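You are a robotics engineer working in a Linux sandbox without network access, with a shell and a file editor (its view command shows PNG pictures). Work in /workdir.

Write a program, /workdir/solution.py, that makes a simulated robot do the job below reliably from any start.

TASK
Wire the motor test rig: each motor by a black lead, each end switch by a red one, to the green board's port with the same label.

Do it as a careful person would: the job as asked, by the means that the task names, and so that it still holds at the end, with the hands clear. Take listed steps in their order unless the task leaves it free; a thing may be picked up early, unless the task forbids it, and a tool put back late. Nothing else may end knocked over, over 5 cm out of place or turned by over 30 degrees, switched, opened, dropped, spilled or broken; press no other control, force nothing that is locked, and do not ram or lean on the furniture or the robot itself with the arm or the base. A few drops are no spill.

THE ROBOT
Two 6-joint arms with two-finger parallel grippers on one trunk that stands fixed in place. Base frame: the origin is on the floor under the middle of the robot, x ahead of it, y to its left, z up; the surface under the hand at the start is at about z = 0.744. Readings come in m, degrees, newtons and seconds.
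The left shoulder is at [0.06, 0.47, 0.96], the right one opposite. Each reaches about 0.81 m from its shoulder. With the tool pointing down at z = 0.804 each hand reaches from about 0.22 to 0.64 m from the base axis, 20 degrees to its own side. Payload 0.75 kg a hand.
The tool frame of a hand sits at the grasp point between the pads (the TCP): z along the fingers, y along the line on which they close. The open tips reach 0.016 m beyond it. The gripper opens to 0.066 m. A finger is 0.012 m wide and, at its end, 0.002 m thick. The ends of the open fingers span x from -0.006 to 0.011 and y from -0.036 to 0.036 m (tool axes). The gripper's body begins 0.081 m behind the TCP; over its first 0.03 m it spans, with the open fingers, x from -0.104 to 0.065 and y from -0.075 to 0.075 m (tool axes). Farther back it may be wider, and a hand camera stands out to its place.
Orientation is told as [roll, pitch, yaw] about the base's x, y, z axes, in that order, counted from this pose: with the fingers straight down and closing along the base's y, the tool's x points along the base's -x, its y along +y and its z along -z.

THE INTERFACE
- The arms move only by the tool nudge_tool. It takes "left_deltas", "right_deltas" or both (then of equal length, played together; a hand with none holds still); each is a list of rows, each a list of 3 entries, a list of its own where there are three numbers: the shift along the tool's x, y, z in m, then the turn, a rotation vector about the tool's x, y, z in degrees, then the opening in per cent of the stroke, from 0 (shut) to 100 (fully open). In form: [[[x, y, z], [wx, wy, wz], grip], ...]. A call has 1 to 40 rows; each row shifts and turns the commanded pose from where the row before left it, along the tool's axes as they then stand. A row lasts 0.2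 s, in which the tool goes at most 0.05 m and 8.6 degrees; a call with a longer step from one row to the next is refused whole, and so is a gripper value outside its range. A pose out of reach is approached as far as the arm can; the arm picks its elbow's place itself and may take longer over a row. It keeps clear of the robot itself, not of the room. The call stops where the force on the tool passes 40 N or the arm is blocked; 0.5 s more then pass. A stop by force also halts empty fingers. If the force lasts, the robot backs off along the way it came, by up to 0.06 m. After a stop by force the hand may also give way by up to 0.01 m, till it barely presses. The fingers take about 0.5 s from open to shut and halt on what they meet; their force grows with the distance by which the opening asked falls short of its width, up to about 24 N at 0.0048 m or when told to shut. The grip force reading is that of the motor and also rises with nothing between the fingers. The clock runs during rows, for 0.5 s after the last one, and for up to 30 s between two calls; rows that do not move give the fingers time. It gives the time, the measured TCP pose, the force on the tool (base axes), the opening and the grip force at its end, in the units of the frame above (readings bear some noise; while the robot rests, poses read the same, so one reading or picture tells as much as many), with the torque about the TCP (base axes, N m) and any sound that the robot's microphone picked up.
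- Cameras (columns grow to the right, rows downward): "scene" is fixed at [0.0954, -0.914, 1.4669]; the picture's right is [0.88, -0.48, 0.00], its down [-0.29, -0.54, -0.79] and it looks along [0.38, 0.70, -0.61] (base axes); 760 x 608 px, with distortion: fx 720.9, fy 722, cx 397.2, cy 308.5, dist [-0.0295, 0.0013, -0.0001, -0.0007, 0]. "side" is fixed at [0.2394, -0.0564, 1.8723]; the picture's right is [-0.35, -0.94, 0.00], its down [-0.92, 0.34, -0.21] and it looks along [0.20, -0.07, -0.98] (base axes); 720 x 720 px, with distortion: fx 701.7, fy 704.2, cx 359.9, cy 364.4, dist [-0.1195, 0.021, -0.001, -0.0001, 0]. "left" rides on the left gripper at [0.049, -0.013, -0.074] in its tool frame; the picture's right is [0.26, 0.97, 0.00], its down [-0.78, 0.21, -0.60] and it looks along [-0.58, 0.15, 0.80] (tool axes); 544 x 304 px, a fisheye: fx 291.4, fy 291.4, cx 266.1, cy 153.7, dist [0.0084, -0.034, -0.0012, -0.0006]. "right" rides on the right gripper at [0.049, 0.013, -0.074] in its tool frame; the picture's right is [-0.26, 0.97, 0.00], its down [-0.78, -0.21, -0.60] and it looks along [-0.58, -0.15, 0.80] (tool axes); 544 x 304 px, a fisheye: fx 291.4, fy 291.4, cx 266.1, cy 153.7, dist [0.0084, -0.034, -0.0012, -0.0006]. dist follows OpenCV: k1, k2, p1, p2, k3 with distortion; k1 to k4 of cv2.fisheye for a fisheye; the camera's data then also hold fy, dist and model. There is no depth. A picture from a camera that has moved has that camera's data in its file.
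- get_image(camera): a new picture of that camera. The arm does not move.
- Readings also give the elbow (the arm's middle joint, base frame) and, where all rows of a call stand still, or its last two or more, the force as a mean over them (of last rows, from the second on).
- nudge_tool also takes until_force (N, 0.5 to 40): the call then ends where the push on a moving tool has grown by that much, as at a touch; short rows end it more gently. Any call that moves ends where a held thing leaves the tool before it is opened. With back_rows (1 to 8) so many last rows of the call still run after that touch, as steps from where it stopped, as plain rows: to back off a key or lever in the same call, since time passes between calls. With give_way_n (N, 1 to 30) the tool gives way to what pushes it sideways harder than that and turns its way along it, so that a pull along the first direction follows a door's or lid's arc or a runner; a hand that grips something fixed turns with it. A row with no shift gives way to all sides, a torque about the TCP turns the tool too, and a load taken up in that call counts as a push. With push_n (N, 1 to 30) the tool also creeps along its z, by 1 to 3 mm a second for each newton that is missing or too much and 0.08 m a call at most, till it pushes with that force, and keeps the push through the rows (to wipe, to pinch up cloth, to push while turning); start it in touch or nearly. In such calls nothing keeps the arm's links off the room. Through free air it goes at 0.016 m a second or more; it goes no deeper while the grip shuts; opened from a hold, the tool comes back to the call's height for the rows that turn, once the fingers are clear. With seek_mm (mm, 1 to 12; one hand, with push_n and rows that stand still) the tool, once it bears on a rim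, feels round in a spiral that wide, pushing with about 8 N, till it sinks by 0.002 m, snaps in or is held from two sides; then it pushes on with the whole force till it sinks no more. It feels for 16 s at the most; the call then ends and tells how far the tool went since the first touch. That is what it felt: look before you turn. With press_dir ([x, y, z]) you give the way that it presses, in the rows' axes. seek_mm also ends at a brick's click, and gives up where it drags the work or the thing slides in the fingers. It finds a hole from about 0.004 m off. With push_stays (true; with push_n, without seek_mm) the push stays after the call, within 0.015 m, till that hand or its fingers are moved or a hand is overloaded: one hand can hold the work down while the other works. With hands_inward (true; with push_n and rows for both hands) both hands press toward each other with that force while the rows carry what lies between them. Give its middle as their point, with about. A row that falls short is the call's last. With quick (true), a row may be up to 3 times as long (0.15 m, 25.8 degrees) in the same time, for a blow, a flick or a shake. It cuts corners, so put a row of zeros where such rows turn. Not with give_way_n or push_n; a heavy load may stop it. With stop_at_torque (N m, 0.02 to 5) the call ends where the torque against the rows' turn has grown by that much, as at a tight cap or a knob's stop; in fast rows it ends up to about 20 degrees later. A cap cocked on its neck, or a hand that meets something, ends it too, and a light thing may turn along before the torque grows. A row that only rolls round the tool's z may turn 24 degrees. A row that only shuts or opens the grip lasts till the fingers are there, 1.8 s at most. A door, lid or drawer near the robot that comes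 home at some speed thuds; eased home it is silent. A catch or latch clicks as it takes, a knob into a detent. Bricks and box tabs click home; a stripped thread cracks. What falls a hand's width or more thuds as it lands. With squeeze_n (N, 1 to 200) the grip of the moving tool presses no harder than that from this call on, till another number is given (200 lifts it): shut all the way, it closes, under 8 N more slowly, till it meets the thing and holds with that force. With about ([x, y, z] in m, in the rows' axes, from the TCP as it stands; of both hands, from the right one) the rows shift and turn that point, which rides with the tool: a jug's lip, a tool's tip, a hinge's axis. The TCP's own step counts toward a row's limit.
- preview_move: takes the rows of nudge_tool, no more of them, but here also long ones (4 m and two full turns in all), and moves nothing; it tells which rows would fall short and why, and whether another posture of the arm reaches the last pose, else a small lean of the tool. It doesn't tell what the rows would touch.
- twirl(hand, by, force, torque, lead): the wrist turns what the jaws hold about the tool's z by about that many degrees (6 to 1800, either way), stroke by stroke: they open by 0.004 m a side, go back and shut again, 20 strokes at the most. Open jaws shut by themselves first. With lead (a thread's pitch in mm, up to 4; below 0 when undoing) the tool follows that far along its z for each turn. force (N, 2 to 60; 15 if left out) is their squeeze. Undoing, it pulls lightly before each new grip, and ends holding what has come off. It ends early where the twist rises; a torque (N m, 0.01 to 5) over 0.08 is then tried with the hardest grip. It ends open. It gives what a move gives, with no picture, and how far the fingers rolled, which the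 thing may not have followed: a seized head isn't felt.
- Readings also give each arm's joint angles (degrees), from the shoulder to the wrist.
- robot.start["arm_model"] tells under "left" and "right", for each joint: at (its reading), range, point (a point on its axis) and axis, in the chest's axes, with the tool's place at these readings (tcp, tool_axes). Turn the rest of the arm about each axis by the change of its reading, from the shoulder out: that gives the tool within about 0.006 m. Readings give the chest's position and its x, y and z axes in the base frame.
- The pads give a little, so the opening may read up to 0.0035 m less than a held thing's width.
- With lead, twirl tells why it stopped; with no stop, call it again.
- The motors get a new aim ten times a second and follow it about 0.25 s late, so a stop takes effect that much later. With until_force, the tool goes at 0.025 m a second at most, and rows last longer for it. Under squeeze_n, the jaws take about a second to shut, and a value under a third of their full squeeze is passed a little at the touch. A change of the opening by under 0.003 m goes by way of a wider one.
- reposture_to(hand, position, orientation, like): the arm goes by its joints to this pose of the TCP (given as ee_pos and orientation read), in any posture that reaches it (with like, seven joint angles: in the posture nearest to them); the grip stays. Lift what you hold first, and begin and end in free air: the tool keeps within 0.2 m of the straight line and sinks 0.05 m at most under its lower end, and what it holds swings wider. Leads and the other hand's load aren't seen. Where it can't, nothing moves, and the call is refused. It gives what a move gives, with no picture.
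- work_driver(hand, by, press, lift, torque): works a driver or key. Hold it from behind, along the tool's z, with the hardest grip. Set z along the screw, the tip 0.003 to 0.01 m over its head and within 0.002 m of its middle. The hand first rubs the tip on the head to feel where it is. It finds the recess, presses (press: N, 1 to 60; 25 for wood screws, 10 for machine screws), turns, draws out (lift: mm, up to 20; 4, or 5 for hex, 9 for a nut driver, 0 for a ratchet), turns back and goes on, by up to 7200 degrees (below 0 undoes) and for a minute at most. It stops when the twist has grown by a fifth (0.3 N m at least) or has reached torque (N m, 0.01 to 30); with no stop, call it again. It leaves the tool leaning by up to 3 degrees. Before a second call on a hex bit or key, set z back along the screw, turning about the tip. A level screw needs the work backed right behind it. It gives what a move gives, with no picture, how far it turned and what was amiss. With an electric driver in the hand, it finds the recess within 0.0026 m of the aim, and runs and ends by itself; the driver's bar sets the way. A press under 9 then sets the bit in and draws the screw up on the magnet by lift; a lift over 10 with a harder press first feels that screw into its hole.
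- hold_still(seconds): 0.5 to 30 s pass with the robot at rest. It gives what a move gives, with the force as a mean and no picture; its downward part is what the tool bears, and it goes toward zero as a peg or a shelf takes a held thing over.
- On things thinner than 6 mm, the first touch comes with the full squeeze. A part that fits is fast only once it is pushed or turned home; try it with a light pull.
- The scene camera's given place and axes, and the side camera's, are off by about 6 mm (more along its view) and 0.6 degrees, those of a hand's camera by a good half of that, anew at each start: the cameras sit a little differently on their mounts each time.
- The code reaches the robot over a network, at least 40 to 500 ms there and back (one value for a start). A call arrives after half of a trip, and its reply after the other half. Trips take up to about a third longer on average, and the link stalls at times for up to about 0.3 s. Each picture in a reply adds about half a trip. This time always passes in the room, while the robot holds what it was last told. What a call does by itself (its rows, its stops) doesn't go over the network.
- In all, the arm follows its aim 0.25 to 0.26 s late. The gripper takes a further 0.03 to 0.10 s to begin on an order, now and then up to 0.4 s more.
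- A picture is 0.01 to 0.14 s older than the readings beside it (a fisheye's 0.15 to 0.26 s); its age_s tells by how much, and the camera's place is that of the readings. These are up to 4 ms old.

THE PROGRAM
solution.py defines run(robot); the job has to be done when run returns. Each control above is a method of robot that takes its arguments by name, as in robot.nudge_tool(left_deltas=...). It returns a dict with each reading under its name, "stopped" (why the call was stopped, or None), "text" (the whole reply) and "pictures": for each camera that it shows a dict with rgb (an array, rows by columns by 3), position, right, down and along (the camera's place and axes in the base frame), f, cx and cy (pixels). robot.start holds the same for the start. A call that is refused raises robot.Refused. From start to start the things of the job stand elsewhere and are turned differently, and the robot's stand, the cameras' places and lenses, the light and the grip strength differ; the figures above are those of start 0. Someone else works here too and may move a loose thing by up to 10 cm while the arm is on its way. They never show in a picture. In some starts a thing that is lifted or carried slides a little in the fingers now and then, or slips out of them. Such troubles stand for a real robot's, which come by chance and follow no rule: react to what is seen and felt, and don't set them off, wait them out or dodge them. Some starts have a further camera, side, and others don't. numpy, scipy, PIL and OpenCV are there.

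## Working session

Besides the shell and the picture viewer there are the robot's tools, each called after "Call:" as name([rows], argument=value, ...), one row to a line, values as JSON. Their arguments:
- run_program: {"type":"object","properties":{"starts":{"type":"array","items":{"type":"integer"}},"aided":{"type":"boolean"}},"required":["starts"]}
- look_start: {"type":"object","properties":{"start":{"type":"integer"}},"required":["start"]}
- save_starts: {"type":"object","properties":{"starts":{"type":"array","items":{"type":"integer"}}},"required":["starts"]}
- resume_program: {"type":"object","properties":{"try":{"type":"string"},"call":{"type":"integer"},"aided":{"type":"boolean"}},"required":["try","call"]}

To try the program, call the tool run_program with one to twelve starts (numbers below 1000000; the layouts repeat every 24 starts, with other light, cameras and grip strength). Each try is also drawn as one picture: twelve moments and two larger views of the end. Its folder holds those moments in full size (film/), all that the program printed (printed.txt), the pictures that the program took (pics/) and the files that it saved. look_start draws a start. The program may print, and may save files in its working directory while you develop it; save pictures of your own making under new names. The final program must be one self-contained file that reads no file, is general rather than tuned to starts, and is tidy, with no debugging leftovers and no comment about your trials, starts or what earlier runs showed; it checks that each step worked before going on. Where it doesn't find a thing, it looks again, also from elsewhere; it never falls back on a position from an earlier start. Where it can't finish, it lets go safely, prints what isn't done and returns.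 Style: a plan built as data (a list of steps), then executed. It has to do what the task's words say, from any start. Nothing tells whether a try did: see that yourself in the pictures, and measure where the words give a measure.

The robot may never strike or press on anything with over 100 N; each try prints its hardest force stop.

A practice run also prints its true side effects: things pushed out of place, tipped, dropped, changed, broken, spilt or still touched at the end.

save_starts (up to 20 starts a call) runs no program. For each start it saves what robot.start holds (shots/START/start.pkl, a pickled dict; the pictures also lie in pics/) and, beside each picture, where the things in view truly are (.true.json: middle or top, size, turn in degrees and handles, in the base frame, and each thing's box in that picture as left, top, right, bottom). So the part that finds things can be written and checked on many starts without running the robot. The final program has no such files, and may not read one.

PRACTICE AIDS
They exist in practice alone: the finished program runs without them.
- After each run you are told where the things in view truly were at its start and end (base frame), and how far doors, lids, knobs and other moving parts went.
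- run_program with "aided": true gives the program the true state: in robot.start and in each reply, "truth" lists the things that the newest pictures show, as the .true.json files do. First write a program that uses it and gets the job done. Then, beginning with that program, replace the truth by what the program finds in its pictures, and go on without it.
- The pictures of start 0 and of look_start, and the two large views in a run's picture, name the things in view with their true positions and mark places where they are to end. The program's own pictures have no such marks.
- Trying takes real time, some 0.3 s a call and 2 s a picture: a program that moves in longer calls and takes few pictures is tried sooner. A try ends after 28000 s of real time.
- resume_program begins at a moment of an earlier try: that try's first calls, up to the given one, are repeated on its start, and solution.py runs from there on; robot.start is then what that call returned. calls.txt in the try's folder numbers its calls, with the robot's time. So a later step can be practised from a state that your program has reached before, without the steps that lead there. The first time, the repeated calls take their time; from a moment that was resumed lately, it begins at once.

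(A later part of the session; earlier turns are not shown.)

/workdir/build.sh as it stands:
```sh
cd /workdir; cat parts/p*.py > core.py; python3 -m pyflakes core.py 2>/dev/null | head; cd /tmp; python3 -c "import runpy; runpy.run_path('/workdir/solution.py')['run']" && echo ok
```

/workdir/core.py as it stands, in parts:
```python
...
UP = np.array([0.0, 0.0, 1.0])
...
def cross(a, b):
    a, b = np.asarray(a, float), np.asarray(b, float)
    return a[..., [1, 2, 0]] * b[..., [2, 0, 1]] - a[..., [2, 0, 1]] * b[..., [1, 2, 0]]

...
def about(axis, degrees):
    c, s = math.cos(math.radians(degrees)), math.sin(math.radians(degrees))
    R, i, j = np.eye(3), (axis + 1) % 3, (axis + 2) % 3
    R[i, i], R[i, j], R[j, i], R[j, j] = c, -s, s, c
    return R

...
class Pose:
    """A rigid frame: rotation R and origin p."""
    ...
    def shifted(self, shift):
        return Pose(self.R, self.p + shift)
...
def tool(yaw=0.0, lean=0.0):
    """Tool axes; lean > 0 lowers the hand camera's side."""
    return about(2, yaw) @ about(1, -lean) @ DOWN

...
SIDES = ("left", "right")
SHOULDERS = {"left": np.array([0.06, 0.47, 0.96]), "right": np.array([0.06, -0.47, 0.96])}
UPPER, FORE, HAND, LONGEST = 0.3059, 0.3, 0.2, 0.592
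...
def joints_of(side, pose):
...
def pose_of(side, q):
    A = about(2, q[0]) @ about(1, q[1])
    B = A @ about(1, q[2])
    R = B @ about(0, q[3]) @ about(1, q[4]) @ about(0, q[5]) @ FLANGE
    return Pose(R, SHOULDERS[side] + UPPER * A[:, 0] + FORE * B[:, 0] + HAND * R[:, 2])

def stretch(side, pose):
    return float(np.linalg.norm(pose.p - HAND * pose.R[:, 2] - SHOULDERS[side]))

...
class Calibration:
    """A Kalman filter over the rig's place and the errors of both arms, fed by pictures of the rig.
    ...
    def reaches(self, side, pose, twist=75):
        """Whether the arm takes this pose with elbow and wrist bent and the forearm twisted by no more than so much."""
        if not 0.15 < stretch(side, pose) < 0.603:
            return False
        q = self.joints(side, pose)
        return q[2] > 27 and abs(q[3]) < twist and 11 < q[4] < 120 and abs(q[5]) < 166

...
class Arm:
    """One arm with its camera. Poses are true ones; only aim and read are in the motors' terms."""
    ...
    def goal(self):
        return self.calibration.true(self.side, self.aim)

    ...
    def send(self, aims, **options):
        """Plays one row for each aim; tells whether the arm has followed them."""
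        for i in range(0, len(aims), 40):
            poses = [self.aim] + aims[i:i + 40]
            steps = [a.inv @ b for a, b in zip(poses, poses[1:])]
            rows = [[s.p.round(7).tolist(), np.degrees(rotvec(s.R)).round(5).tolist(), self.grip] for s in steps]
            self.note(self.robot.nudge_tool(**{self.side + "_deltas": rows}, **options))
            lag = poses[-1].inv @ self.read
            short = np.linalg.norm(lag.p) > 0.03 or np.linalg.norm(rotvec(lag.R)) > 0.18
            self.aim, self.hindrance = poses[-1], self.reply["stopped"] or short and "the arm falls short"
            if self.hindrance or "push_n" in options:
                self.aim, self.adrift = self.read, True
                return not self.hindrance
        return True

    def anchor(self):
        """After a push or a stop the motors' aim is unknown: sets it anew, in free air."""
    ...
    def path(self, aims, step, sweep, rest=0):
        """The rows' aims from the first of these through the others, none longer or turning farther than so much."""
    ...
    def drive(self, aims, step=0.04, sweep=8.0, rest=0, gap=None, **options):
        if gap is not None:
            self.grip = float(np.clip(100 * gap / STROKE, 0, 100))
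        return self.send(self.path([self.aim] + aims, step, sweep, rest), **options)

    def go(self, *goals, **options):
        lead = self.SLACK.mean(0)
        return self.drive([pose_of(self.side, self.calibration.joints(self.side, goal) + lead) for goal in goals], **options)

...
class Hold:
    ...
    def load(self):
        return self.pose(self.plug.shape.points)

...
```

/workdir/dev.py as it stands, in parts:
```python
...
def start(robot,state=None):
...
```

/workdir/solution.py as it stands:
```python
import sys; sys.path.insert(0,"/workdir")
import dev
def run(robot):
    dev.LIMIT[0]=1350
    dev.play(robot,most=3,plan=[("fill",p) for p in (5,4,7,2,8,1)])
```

```bash
cd /workdir; cat parts/p5_leads.py
```

```text
def find_wall(views, rig):
    """How far beyond the rig's middle the table ends at the wall."""
    grid = plane_grid(0.12, 0.5, -0.45, 0.45, 0, 0.002)[:, ::5]
    steps = []
    for view in views:
        u = view.project(rig(grid))
        colour = np.where(view.shows(u)[..., None], np.log(view.sample(u) + 10), np.nan)
        hue = colour - colour.mean(-1, keepdims=True)
        steps.append(hue[6:] - hue[:-6])
    steps = np.concatenate(steps, 1)
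    seen = np.isfinite(steps[..., 0])
    size = np.array([np.linalg.norm(np.median(s[ok], 0)) if ok.sum() > 20 else 0 for s, ok in zip(steps, seen)])
    size = np.convolve(size, np.ones(5) / 5, "same")
    return float(grid[size.argmax() + 3, 0, 0])


def cover_rig(view, rig, filled):
    """Marks where the picture shows the rig's parts and the plugs that are in their ports."""
    cover = np.zeros(view.blocked.shape, np.uint8)
    for x, y, z, a, b in list(SOLIDS[2:]) + [(*PORTS[i, :2], PORTS[i, 2] + BODY, 0.013, 0.019) for i in filled]:
        corners = [(x + i * a / 2, y + j * b / 2, h) for i in (-1, 1) for j in (-1, 1) for h in (PLANK_Z, z)]
        cv2.fillConvexPoly(cover, cv2.convexHull(np.round(view.project(rig(corners))).astype(np.int32)), 1)
    return cv2.dilate(cover, np.ones((3, 3))).astype(np.float32)


class Plug:
    """A loose plug, with its lead's line and the plug or the port at the other end where these are known."""
    def __init__(self, pose, shape, score=0.0):
        self.pose, self.shape, self.score, self.wide = pose, shape, score, shape.wide
        self.mate, self.tether, self.lead = None, None, np.zeros((0, 3))

    @property
    def middle(self):
        return self.pose([0, 0, -BODY / 2])

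    @property
    def root(self):
        return self.pose([0, 0, -BODY])

    @property
    def ends(self):
        return [self, self.mate] if self.mate else [self]

    @property
    def line(self):
        """Points along the lead and its plugs."""
        tips = [end.pose([0, 0, NOSE]) for end in self.ends]
        return finely(np.vstack([tips[0], self.root, self.lead] + tips[1:]), 0.004)

    def meets(self, lead):
        _, y, z = self.pose.inv(finely(lead)).T
        return np.any((np.abs(y) < self.shape.width / 2 - 0.002) & (z > -BODY) & (z < 0.003))


def finely(line, step=0.001):
    """Points at even steps along a line."""
    run = np.r_[0, np.cumsum(np.linalg.norm(np.diff(line, axis=0), axis=1))]
    return np.column_stack([np.interp(np.arange(0, run[-1], step), run, axis) for axis in line.T])


def gaps_between(line, other):
    """How far each point of a line is from another line, seen from above."""
    return np.linalg.norm(line[:, None, :2] - other[:, :2], axis=2).min(1)


def crossings(lead, other):
    """Where two leads meet, seen from above."""
    line, points = finely(lead), []
    gaps = gaps_between(line, finely(other))
    for _ in range(3):
        if gaps.min() < 0.002:
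            points.append(np.r_[line[gaps.argmin(), :2], TABLE_Z + 0.005])
            gaps[np.linalg.norm((line - points[-1])[:, :2], axis=1) < 0.06] = 1
    return points


def break_in(view, lead, point):
    """How much a lead's look changes near a point: little where it lies on top, much where it is crossed."""
    line = finely(lead, 0.0005) * [1, 1, 0] + point[2] * UP
    at = np.linalg.norm(line - point, axis=1).argmin()
    part = np.arange(max(at - 56, 3), min(at + 57, len(line) - 3))
    s = (part - at) / 56
    smooth = np.polynomial.polynomial.polyval(s, np.polynomial.polynomial.polyfit(s, line[part], 2)).T
    sideways, offsets = cross(unit(np.gradient(smooth, axis=0)), UP), np.arange(-40, 41) * 0.00025
    u = view.project(smooth[:, None] + offsets[:, None] * sideways[:, None])
    strip, shown = np.log(view.sample(u) + 10), view.shows(u[:, 40])
    if shown.mean() < 0.7:
        return np.nan
    band = np.clip((np.abs(np.arange(-11, 12)) - 7.0) / 1.5, -0.6, 1)
    likeness = cv2.filter2D(strip[..., 1], -1, (band - band.mean())[None])
    bends = np.array(list(itertools.product(range(-12, 13), range(-12, 13, 2), range(-8, 9, 2))))
    courses = np.round(40 + bends @ [s ** 0, s, s * s]).astype(int)
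    rows = np.arange(len(s))
    course = courses[(likeness[rows, courses].mean(1) - 0.002 * np.abs(bends).sum(1)).argmax()]
    colour = cv2.blur(cv2.blur(strip, (5, 1))[rows, course], (1, 3))[shown]
    change = (colour - np.median(colour[np.abs(s[shown]) > 0.4], 0))[np.abs(s[shown]) < 0.5]
    return float(np.max(np.abs(change[:, 0] - change[:, 1]) + np.maximum(-change.mean(1), 0), initial=0))


class Survey:
    """The loose plugs and their leads, as some pictures of the table show them."""
    STEP, LENGTH = 0.008, {True: 0.336, False: 0.306}

    def __init__(self, views, rig, wall, filled):
        self.views, self.rig, self.wall, self.plugs, self.close_views = views, rig, wall, [], []
        for view in views:
            view.cover = cover_rig(view, rig, filled)
            red, green = view.img[..., 0], view.img[..., 1]
            around = cv2.morphologyEx(green, cv2.MORPH_CLOSE, cv2.getStructuringElement(cv2.MORPH_ELLIPSE, (11, 11)))
            dark, ruddy = (around - green) / (around + 20), np.clip(((red - green) / (red + green + 10) - 0.1) / 0.08, 0, 1)
            view.leads = {True: dark * (1 - ruddy), False: dark * ruddy}
        points, white = self.whiteness()
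        tried = np.zeros((0, 3))
        for _ in range(2):
            soft = cv2.GaussianBlur(white, (0, 0), 2.0)
            peaks = (soft > 0.13) & (soft == cv2.dilate(soft, np.ones((7, 7))))
            spots = points[peaks][np.argsort(-soft[peaks] * np.where(rig.inv(points[peaks])[:, 0] < 0.02, 0.5, 1))]
            spots = [spot for spot in spots if np.linalg.norm(tried - spot, axis=1).min(initial=1) > 0.003][:24]
            tried = np.vstack([tried] + spots)
            for plug in sorted(filter(None, map(self.plug_at, spots)), key=lambda plug: -plug.score):
                if plug.score > 0.64 and all(np.linalg.norm(plug.middle - other.middle) > 0.0115 for other in self.plugs):
                    self.plugs.append(plug)
                    _, y, z = np.moveaxis(plug.pose.inv(points), -1, 0)
                    white[(np.abs(y) < plug.shape.width / 2 + 0.003) & (z > -BODY - 0.003) & (z < NOSE + 0.003)] = 0

    def whiteness(self):
        """A map of the table that shows where something solid is lighter than its ground."""
        grid = plane_grid(-0.14, self.wall - 0.005, -0.7, 0.7, 0.008, 0.002)
        grid[..., 2] += np.minimum(floor_height(grid), PLANK_Z)
        points, white = self.rig(grid), np.zeros(grid.shape[:2], np.float32)
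        for view in self.views:
            u = view.project(points)
            shown = view.shows(u) & (np.linalg.norm(points - view.pose.p, axis=-1) < 0.6)
            if shown.any():
                light = view.sample(u).min(-1)
                ground = cv2.medianBlur(np.where(shown, light, np.median(light[shown])).astype(np.uint8), 35)
                ratio = np.clip(light / (ground + 1.0) - 1, 0, 0.6) * shown * (view.sample(u, view.cover) < 0.5)
                white = np.maximum(white, cv2.morphologyEx(ratio.astype(np.float32), cv2.MORPH_OPEN, cv2.getStructuringElement(cv2.MORPH_ELLIPSE, (5, 5))))
        return points, white

    def lead_sign(self, points, wide):
        """From -1 where the pictures show no lead of that colour at the points to 1 where they do."""
        total, count = np.zeros(len(points)), np.zeros(len(points))
        for view in self.views:
            if view.shows(view.project(points[::max(len(points) // 60, 1)])).any():
                u, away = view.project(points), points - view.pose.p
                weight = view.shows(u) * (view.sample(u, view.cover) < 0.5) / np.einsum("ij,ij->i", away, away) ** 2
                total += weight * np.clip(view.sample(u, view.leads[wide]) / 0.2 - 1, -1, 1)
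                count += weight
        return total / (count + 1)

    def best_views(self, point):
        star = np.array([(1, 0, 0), (-1, 0, 0), (0, 1, 0), (0, -1, 0), (0, 0, 0)])
        shares = [view.shows(view.project(point + 0.014 * star)).mean() - np.linalg.norm(point - view.pose.p) for view in self.views]
        return [self.views[i] for i in np.argsort(shares)[::-1][:2] if shares[i] > max(shares) - 0.15]

    def plug_at(self, spot):
        """The plug that explains a white spot best, or None."""
        views = self.best_views(spot)
        light = views[0].sample(views[0].project(spot + plane_grid(-0.002, 0.0021, -0.002, 0.0021, 0, 0.001))).min(-1)
        if np.percentile(light, 10) < 0.65 * light.max():
            return None
        spot = np.r_[spot[:2], TABLE_Z + min(floor_height(self.rig.inv(spot)), BOARD_Z)]
        headings, guesses = np.radians(np.arange(0, 360, 10)), []
        tails = spot + 0.005 * UP - np.arange(0.015, 0.034, 0.002)[:, None] * np.array([lying(h)[:, 2] for h in headings])[:, None]
        shifts = plane_grid(-0.006, 0.0061, -0.006, 0.0061, 0, 0.0015).reshape(-1, 3)
        for wide in (True, False):
            signs = self.lead_sign(tails.reshape(-1, 3), wide).reshape(len(headings), -1).mean(1)
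            leads = [i for i in np.argsort(-signs) if signs[i] > -0.6 and signs[i] >= max(signs[i - 1], signs[(i + 1) % 36])]
            for i, off, on_edge in itertools.product(leads[:4], (-0.3, 0, 0.3), {False, wide}):
                shape, R = SHAPES[wide, on_edge], lying(headings[i] + off)
                pose = Pose(R, spot + R @ [shape.thick / 2, 0, 0.008])
                scores = np.mean([edge_scores(view, shape, pose, shifts) for view in views], 0)
                guesses.append((scores.max(), shape, pose.shifted(shifts[scores.argmax()])))
        plugs = []
        for _, shape, pose in sorted(guesses, key=lambda guess: -guess[0])[:4]:
            fit = Fit(views, shape, pose, spread([0.001, 0.002, 0.002], [10, 3, 3], pose.R), (3, 2, 2), pose([0, 0, -0.008]))
            stubs = [fit.pose([(-0.1 * s, bend * s, -BODY - s) for s in np.arange(0.004, 0.021, 0.002)]) for bend in np.arange(-0.3, 0.31, 0.1)]
            stub = self.lead_sign(np.vstack(stubs), shape.wide).reshape(len(stubs), -1).mean(1).max()
            top = np.median(views[0].sample(views[0].project(fit.pose(shape.top))), 0)
            plugs.append(Plug(fit.pose, shape, fit.score + 0.08 * stub - 0.03 * shape.on_edge - 2 * max(0.78 - top.min() / top.max(), 0)))
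        return max(plugs, key=lambda plug: plug.score, default=None)

    def trace(self, plug, port=None):
        """Follows a plug's lead over its length, towards a port if one is given; gives ways and their scores."""
        length = self.LENGTH[plug.wide] - (self.STEP if port is None else 0.045)
        count = int(round(length / self.STEP))
        step, to_rig = length / count, self.rig.inv
        ways, heads, scores = to_rig(plug.root)[None, None], -(to_rig.R @ plug.pose.R[:, 2])[None], np.zeros(1)
        bends = np.array([(a, b) for a in (-0.36, -0.2, -0.08, 0, 0.08, 0.2, 0.36) for b in (-0.25, 0, 0.25)])
        for left in step * np.arange(count)[::-1]:
            sides = unit(cross(heads, UP) + 1e-6)
            turned = unit(heads[:, None] + bends[:, :1] * sides[:, None] + bends[:, 1:] * cross(sides, heads)[:, None]).reshape(-1, 3)
            parent = np.repeat(np.arange(len(heads)), len(bends))
            last = ways[parent, -1]
            points = last + step * turned
            floor = np.minimum(floor_height(points), np.minimum(last[:, 2] + 0.002, BOARD_Z)) + LEAD_RADIUS
            points[:, 2] = np.maximum(points[:, 2], floor)
            turned = unit(points - last)
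            aloft = np.minimum((points[:, 2] - floor) / 0.015, 1) * (0.5 if port is None or left > 0.22 else 0.05)
            gained = scores[parent] - aloft - 5 * np.sum((turned - heads[parent]) ** 2, 1)
            short = np.zeros(len(points))
            if port is not None:
                short = np.maximum(np.linalg.norm(points - PORTS[port] - (BODY + 0.035) * UP, axis=1) - 0.9 * left - 0.015, 0) / 0.003
            order = np.argsort(short - gained)
            _, first = np.unique(np.round(points[order] / [0.0015, 0.0015, 0.003]) @ [1, 1e3, 1e6], return_index=True)
            keep = order[first]
            probes = self.rig(np.vstack([points[keep], (points[keep] + last[keep]) / 2]))
            gained[keep] += self.lead_sign(probes, plug.wide).reshape(2, -1).mean(0)
            keep = keep[np.argsort((short - gained)[keep])[:200]]
            ways, heads, scores = np.concatenate([ways[parent[keep]], points[keep, None]], 1), turned[keep], gained[keep]
        return self.rig(ways), heads @ self.rig.R.T, scores - short[keep]

    def pair(self, wide, tethers, bystanders):
        """Pairs the plugs of one kind by their leads, with each other and with the ports that hold a lead's one end.

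        Each such port comes with the way along the rig that its lead should take. A plug that lies
        where one of another lead lay before is believed to hang on a port only if its lead shows well."""
        plugs = [plug for plug in self.plugs if plug.wide == wide]
        links, alone, ways = np.full((len(plugs),) * 2, -99.0), np.zeros(len(plugs)), {}
        for i, plug in enumerate(plugs):
            lines, heads, scores = self.trace(plug)
            alone[i], plug.lead = max(scores.max() / 2 - 6, 0), lines[scores.argmax()]
            for j, other in enumerate(plugs):
                miss = other.pose.inv(lines[:, -1]) + [0, 0, BODY + self.STEP]
                closed = scores - np.linalg.norm(miss / [0.004, 0.002, 0.003], axis=1) - 10 * (1 - heads @ other.pose.R[:, 2])
                links[i, j], ways[i, j] = closed.max(), lines[closed.argmax()]
        both = 0.75 * np.maximum(links, links.T) + 0.25 * np.minimum(links, links.T)

        @functools.cache
        def match(rest):
            if not rest:
                return 0.0, []
            i, options = rest[0], []
            for j in rest:
                score, pairs = match(tuple(k for k in rest if k not in (i, j)))
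                options.append((score + alone[i], pairs) if i == j else (score + both[i, j], pairs + [(i, j)]))
            return max(options)

        hung = {(port, None): (-7, None) for port in tethers}
        for port, (i, plug) in itertools.product(tethers, enumerate(plugs)):
            if np.linalg.norm(plug.root - self.rig(PORTS[port])) < self.LENGTH[wide] + 0.02:
                lines, _, scores = self.trace(plug, port)
                doubt = 12 * any(np.linalg.norm(plug.middle - spot) < 0.008 for spot in bystanders)
                doubt += 2 * (tethers[port] * (self.rig.inv(plug.middle)[1] - PORTS[port, 1]) < 0)
                hung[port, i] = max(scores.max() / 2, alone[i]) + 0.05 * scores.max() - doubt, lines[scores.argmax()]
        choices = itertools.product(*([i for other, i in hung if other == port] for port in tethers))
        choices = [choice for choice in choices if all(i is None or choice.count(i) == 1 for i in choice)]
        rest = lambda choice: match(tuple(i for i in range(len(plugs)) if i not in choice))
        choice = max(choices, key=lambda choice: rest(choice)[0] + sum(hung[key][0] for key in zip(tethers, choice)))
        for port, i in zip(tethers, choice):
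            if i is not None:
                plugs[i].tether, plugs[i].lead = port, hung[port, i][1]
        for pair in rest(choice)[1]:
            for i, j in (pair, pair[::-1]):
                plugs[i].mate, plugs[i].lead = plugs[j], ways[i, j] if links[i, j] >= links[j, i] else ways[j, i][::-1]

    def hanging_on(self, port):
        return next((plug for plug in self.plugs if plug.tether == port), None)

    def leads(self):
        """One plug of each lead that is loose at both ends."""
        return [plug for i, plug in enumerate(self.plugs) if plug.mate not in self.plugs[:i] and plug.tether is None]

    def covered(self, plug):
        """Whether a lead shows on the plug's top."""
        view, half = self.best_views(plug.middle)[0], plug.shape.width / 2 - 0.002
        top = plane_grid(-half, half, -BODY + 0.003, -0.002, plug.shape.thick / 2, 0.001)[..., [2, 0, 1]]
        light = view.sample(view.project(plug.pose(top))).min(-1)
        return np.mean(light < 0.62 * np.percentile(light, 80)) > 0.08
```

```bash
cd /workdir; cp -r parts old/parts_ctx8; cat ed.py; python3 - <<'E'
import re
s=open('parts/p3_arm.py').read()
a=s.index('            lag = poses[-1].inv @ self.read'); b=s.index('            self.aim, self.hindrance')
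s=s[:a]+'''            short = "out of reach" in self.reply["text"] or np.linalg.norm(poses[-1].p - self.read.p) > 0.07\n'''+s[b:]
open('parts/p3_arm.py','w').write(s)
E
sh build.sh
cat > exp2.py <<'E'
import sys; sys.path.insert(0,"/workdir")
import pickle, numpy as np
from core import *
def run(robot):
    cal=Calibration(0.35,-0.1,0); rng=np.random.default_rng(int(robot.start['left_ee_pos'][0]*1e4)); out=[]
    arms={s:Arm(robot,s,cal) for s in SIDES}
    for s,a in arms.items():
        a.anchor(); a.go(Pose(tool(),SHOULDERS[s]*[0,1.1,0]+[0.28,0,1.05]))
    for s,a in arms.items():
        sg=np.sign(SHOULDERS[s][1]); n=0
        while n<7:
            p=[rng.uniform(0.28,0.58),sg*rng.uniform(-0.05,0.55),rng.uniform(0.87,0.93)]
            pose=Pose(tool(rng.uniform(-100,100)*(n%2),rng.uniform(0,35)),p)
            if not cal.reaches(s,pose) or stretch(s,pose)>0.57: continue
            n+=1; a.anchor(); a.go(pose.shifted(0.06*UP),pose,rest=1)
            for k in range(5):
                q0=joints_of(s,a.read); qa=joints_of(s,a.aim)
                d=np.array([1.6,2.4,2.4,2,2,2])*(rng.choice([-1,1],6) if k%2==0 else -np.sign(d))
                a.drive([pose_of(s,qa+d)],step=0.012,sweep=4,rest=1)
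                out.append((s,q0,qa,joints_of(s,a.aim),joints_of(s,a.read),a.hindrance))
        a.anchor(); a.go(a.goal.shifted(0.08*UP),Pose(tool(),SHOULDERS[s]*[0,1.1,0]+[0.28,0,1.05]))
    pickle.dump(out,open('lag.pkl','wb'))
E
cp exp2.py solution.py
```

```text
def sub(f,*pairs):
    f='/workdir/'+f; s=open(f).read()
    for a,b in zip(pairs[::2],pairs[1::2]):
        assert s.count(a)==1,(f,a,s.count(a)); s=s.replace(a,b)
    open(f,'w').write(s)
def cut(f,start,end,new):
    f='/workdir/'+f; s=open(f).read(); assert s.count(start)==1,(start,s.count(start)); i=s.index(start); j=s.index(end,i+1) if end else len(s)
    open(f,'w').write(s[:i]+new+s[j:])
ok
```

Call:
run_program(starts=[0,7,22])

```text
start 0: the program ran to its end; ended at 161 s after 90 calls; force stops 0; side effects: none; picture: runs/026_start0/film.png
truly, at the start (base frame, m): motor lead middle [0.453, 0.029, 0.744]; motor plug middle [0.409, 0.202, 0.746], turned 13.0 degrees; motor plug middle [0.492, -0.145, 0.745], turned 10.0 degrees; motor lead middle [0.462, -0.369, 0.743]; motor plug middle [0.451, -0.191, 0.745], turned 3.0 degrees; motor plug middle [0.473, -0.547, 0.745], turned 3.0 degrees; motor lead middle [0.59, -0.06, 0.743]; motor plug middle [0.584, 0.118, 0.745], turned 2.0 degrees; motor plug middle [0.597, -0.239, 0.745], turned 2.0 degrees; motor lead middle [0.541, -0.415, 0.744]; motor plug middle [0.535, -0.236, 0.746], turned 2.0 degrees; motor plug middle [0.542, -0.593, 0.745], turned 1.0 degrees; switch lead middle [0.441, 0.094, 0.743]; switch plug middle [0.45, 0.256, 0.745], turned -1.0 degrees; switch plug middle [0.441, -0.068, 0.745], turned 3.0 degrees; switch lead middle [0.548, -0.298, 0.743]
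truly, at the end (base frame, m): motor lead middle [0.453, 0.029, 0.744]; motor plug middle [0.409, 0.202, 0.746], turned 13.0 degrees; motor plug middle [0.492, -0.145, 0.745], turned 10.0 degrees; motor lead middle [0.462, -0.369, 0.743]; motor plug middle [0.451, -0.191, 0.745], turned 3.0 degrees; motor plug middle [0.473, -0.547, 0.745], turned 3.0 degrees; motor lead middle [0.59, -0.06, 0.743]; motor plug middle [0.584, 0.118, 0.745], turned 2.0 degrees; motor plug middle [0.597, -0.239, 0.745], turned 2.0 degrees; motor lead middle [0.541, -0.415, 0.744]; motor plug middle [0.535, -0.236, 0.746], turned 2.0 degrees; motor plug middle [0.542, -0.593, 0.745], turned 1.0 degrees; switch lead middle [0.441, 0.094, 0.743]; switch plug middle [0.45, 0.256, 0.745], turned -1.0 degrees; switch plug middle [0.441, -0.068, 0.745], turned 3.0 degrees; switch lead middle [0.548, -0.298, 0.743]

start 7: the program ran to its end; ended at 158 s after 90 calls; force stops 0; side effects: none; picture: runs/026_start7/film.png
truly, at the start (base frame, m): motor lead middle [0.49, 0.191, 0.743]; motor plug middle [0.499, 0.369, 0.745], turned -3.0 degrees; motor plug middle [0.48, 0.013, 0.745], turned -3.0 degrees; motor lead middle [0.494, -0.306, 0.743]; motor plug middle [0.515, -0.128, 0.745], turned -7.0 degrees; motor plug middle [0.472, -0.483, 0.745], turned -7.0 degrees; motor lead middle [0.567, 0.015, 0.743]; motor plug middle [0.546, 0.193, 0.745], turned 7.0 degrees; motor plug middle [0.59, -0.162, 0.745], turned 6.0 degrees; motor lead middle [0.562, -0.179, 0.744]; motor plug middle [0.594, -0.004, 0.746], turned -13.0 degrees; motor plug middle [0.537, -0.356, 0.745], turned -8.0 degrees; switch lead middle [0.452, 0.174, 0.743]; switch plug middle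 [0.455, 0.338, 0.745], turned -1.0 degrees; switch plug middle [0.449, 0.011, 0.745], turned -1.0 degrees; switch lead middle [0.42, -0.172, 0.743]
truly, at the end (base frame, m): motor lead middle [0.49, 0.191, 0.743]; motor plug middle [0.499, 0.369, 0.745], turned -3.0 degrees; motor plug middle [0.48, 0.013, 0.745], turned -3.0 degrees; motor lead middle [0.494, -0.306, 0.743]; motor plug middle [0.515, -0.128, 0.745], turned -7.0 degrees; motor plug middle [0.472, -0.483, 0.745], turned -7.0 degrees; motor lead middle [0.567, 0.015, 0.743]; motor plug middle [0.546, 0.193, 0.745], turned 7.0 degrees; motor plug middle [0.59, -0.162, 0.745], turned 6.0 degrees; motor lead middle [0.562, -0.179, 0.744]; motor plug middle [0.594, -0.004, 0.746], turned -13.0 degrees; motor plug middle [0.537, -0.356, 0.745], turned -8.0 degrees; switch lead middle [0.452, 0.174, 0.743]; switch plug middle [0.455, 0.338, 0.745], turned -1.0 degrees; switch plug middle [0.449, 0.011, 0.745], turned -1.0 degrees; switch lead middle [0.42, -0.172, 0.743]

start 22: the program ran to its end; ended at 165 s after 90 calls; force stops 0; side effects: none; picture: runs/026_start22/film.png
truly, at the start (base frame, m): motor lead middle [0.649, 0.003, 0.743]; motor plug middle [0.676, 0.179, 0.745], turned -14.0 degrees; motor plug middle [0.642, -0.175, 0.745], turned 0.0 degrees; motor lead middle [0.552, -0.362, 0.743]; motor plug middle [0.567, -0.184, 0.745], turned -5.0 degrees; motor plug middle [0.537, -0.54, 0.745], turned -5.0 degrees; motor lead middle [0.62, 0.123, 0.743]; motor plug middle [0.665, 0.296, 0.745], turned -14.0 degrees; motor plug middle [0.575, -0.05, 0.745], turned -15.0 degrees; motor lead middle [0.48, -0.336, 0.744]; motor plug middle [0.508, -0.16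, 0.745], turned -10.0 degrees; motor plug middle [0.452, -0.513, 0.745], turned -7.0 degrees; switch lead middle [0.501, 0.097, 0.743]; switch plug middle [0.498, 0.26, 0.745], turned 1.0 degrees; switch plug middle [0.504, -0.067, 0.745], turned 1.0 degrees; switch lead middle [0.481, -0.399, 0.743]
truly, at the end (base frame, m): motor lead middle [0.649, 0.003, 0.743]; motor plug middle [0.676, 0.179, 0.745], turned -14.0 degrees; motor plug middle [0.642, -0.175, 0.745], turned 0.0 degrees; motor lead middle [0.552, -0.362, 0.743]; motor plug middle [0.567, -0.184, 0.745], turned -5.0 degrees; motor plug middle [0.537, -0.54, 0.745], turned -5.0 degrees; motor lead middle [0.62, 0.123, 0.743]; motor plug middle [0.665, 0.296, 0.745], turned -14.0 degrees; motor plug middle [0.575, -0.05, 0.745], turned -15.0 degrees; motor lead middle [0.48, -0.336, 0.744]; motor plug middle [0.508, -0.16, 0.745], turned -10.0 degrees; motor plug middle [0.452, -0.513, 0.745], turned -7.0 degrees; switch lead middle [0.501, 0.097, 0.743]; switch plug middle [0.498, 0.26, 0.745], turned 1.0 degrees; switch plug middle [0.504, -0.067, 0.745], turned 1.0 degrees; switch lead middle [0.481, -0.399, 0.743]
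```

```bash
cd /workdir; cat > t12.py <<'E'
import pickle,glob,numpy as np
from core import *
np.set_printoptions(precision=2,suppress=True,linewidth=200)
def levers(side,q):
    A=about(2,q[0])@about(1,q[1]); B=A@about(1,q[2]); C=B@about(0,q[3]); D=C@about(1,q[4]); 
    u,f,h=UPPER*A[:,0],FORE*B[:,0],0.1*D[:,0]
    g=lambda ax,v: ax@np.cross(v,-UP)
    return [[0,0,0],[g(A[:,1],u),g(A[:,1],f),g(A[:,1],h)],[0,g(A[:,1],f),g(A[:,1],h)],[0,0,g(B[:,0],h)],[0,0,g(C[:,1],h)],[0,0,0]]
for f in sorted(glob.glob('runs/026*/lag.pkl')):
    D=pickle.load(open(f,'rb'))
    for side in SIDES:
        print(f[5:16],side)
        for j in range(6):
            X,y=[],[]
            for s,q0,qa,a,r,h in D:
                if s!=side or h: continue
                m=r[j]-q0[j]
                if abs(m)<0.25: continue
                L=levers(s,r)[j]; t=L[0]+0.7*L[1]+0.5*L[2] if j==1 else L[1]+0.8*L[2] if j==2 else L[2]
                sg=np.sign(m); X.append([1,t,sg,sg*abs(t)] if j in(1,2,3,4) else [1,sg]); y.append(a[j]-r[j])
            X,y=np.array(X),np.array(y); c=np.linalg.lstsq(X,y,rcond=None)[0]
            print('  ',j,len(y),c,'res %.2f'%np.std(y-X@c),'t',X[:,1].min().round(2),X[:,1].max().round(2),'means',y[X[:,-2 if j in(1,2,3,4) else -1]>0].mean().round(2),y[X[:,-2 if j in(1,2,3,4) else -1]<0].mean().round(2))
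E
python3 t12.py
```

```text
026_start0/ left
   0 35 [0.09 0.35] res 0.13 t -1.0 1.0 means 0.44 -0.26
   1 35 [ 0.1  -2.93  0.19  1.26] res 0.16 t 0.11 0.35 means -0.14 -1.08
   2 35 [ 0.09 -2.55 -0.34  2.85] res 0.20 t 0.23 0.31 means -0.17 -1.04
   3 35 [ 0.01 -6.35  0.17 -1.65] res 0.22 t -0.03 0.03 means 0.16 -0.1
   4 35 [ 0.04 -5.92  0.11 -4.15] res 0.24 t -0.02 0.04 means -0.0 -0.07
   5 35 [0.03 0.3 ] res 0.31 t -1.0 1.0 means 0.33 -0.27
026_start0/ right
   0 35 [-0.    0.35] res 0.16 t -1.0 1.0 means 0.35 -0.35
   1 35 [-0.16 -2.44  0.18  1.37] res 0.14 t 0.1 0.41 means -0.27 -1.36
   2 35 [-0.17 -1.    0.72 -1.29] res 0.17 t 0.23 0.3 means -0.05 -0.82
   3 35 [ 0.   -3.89  0.19 -5.89] res 0.17 t -0.01 0.03 means 0.07 -0.15
   4 35 [-0.02 -3.37  0.07 -0.13] res 0.19 t -0.02 0.03 means 0.02 -0.13
   5 35 [0.02 0.26] res 0.25 t -1.0 1.0 means 0.29 -0.24
026_start22 left
   0 35 [0.01 0.19] res 0.13 t -1.0 1.0 means 0.2 -0.17
   1 35 [ 0.28 -3.5   0.2   1.35] res 0.23 t 0.14 0.46 means -0.33 -1.72
   2 35 [-0.24 -1.23  2.16 -6.26] res 0.37 t 0.27 0.32 means -0.26 -0.9
   3 35 [-0.01 -8.05  0.09 -0.95] res 0.15 t -0.04 0.01 means 0.18 -0.02
   4 35 [-0.1  -2.92  0.07  0.88] res 0.28 t -0.01 0.04 means -0.06 -0.25
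   5 35 [-0.06  0.33] res 0.19 t -1.0 1.0 means 0.27 -0.39
026_start22 right
   0 35 [0.06 0.28] res 0.12 t -1.0 1.0 means 0.34 -0.22
   1 34 [-0.08 -2.7   0.07  1.84] res 0.17 t 0.18 0.44 means -0.3 -1.74
   2 35 [ 0.02 -2.54  1.5  -3.44] res 0.26 t 0.24 0.32 means -0.19 -1.21
   3 34 [-0.09 -1.46  0.17 -0.17] res 0.24 t -0.01 0.02 means 0.07 -0.27
   4 35 [ 0.16 -3.82  0.13 -1.91] res 0.22 t -0.0 0.05 means 0.18 -0.01
   5 34 [0.13 0.32] res 0.28 t -1.0 1.0 means 0.44 -0.19
026_start7/ left
   0 35 [-0.03  0.22] res 0.08 t -1.0 1.0 means 0.19 -0.25
   1 35 [ 0.06 -3.28  0.11  1.47] res 0.09 t 0.25 0.43 means -0.44 -1.67
   2 35 [-0.2  -0.82  0.11  1.42] res 0.18 t 0.25 0.32 means 0.08 -0.96
   3 35 [ 0.07 -5.37  0.29 -5.04] res 0.26 t -0.05 0.01 means 0.36 -0.02
   4 35 [-0.06 -4.51  0.13 -3.6 ] res 0.18 t 0.0 0.03 means -0.1 -0.22
   5 35 [-0.08  0.23] res 0.24 t -1.0 1.0 means 0.15 -0.31
026_start7/ right
   0 35 [-0.06  0.31] res 0.08 t -1.0 1.0 means 0.25 -0.37
   1 35 [ 0.27 -3.81  0.1   1.6 ] res 0.08 t 0.16 0.44 means -0.32 -1.44
   2 35 [-0.75  1.3  -0.16  2.26] res 0.16 t 0.24 0.31 means 0.06 -0.86
   3 35 [ -0.02 -13.25   0.04  11.04] res 0.23 t -0.0 0.02 means 0.01 -0.3
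   4 35 [-0.19 -2.44  0.03  0.5 ] res 0.19 t -0.01 0.05 means -0.2 -0.29
   5 35 [0.06 0.1 ] res 0.30 t -1.0 1.0 means 0.15 -0.04
```

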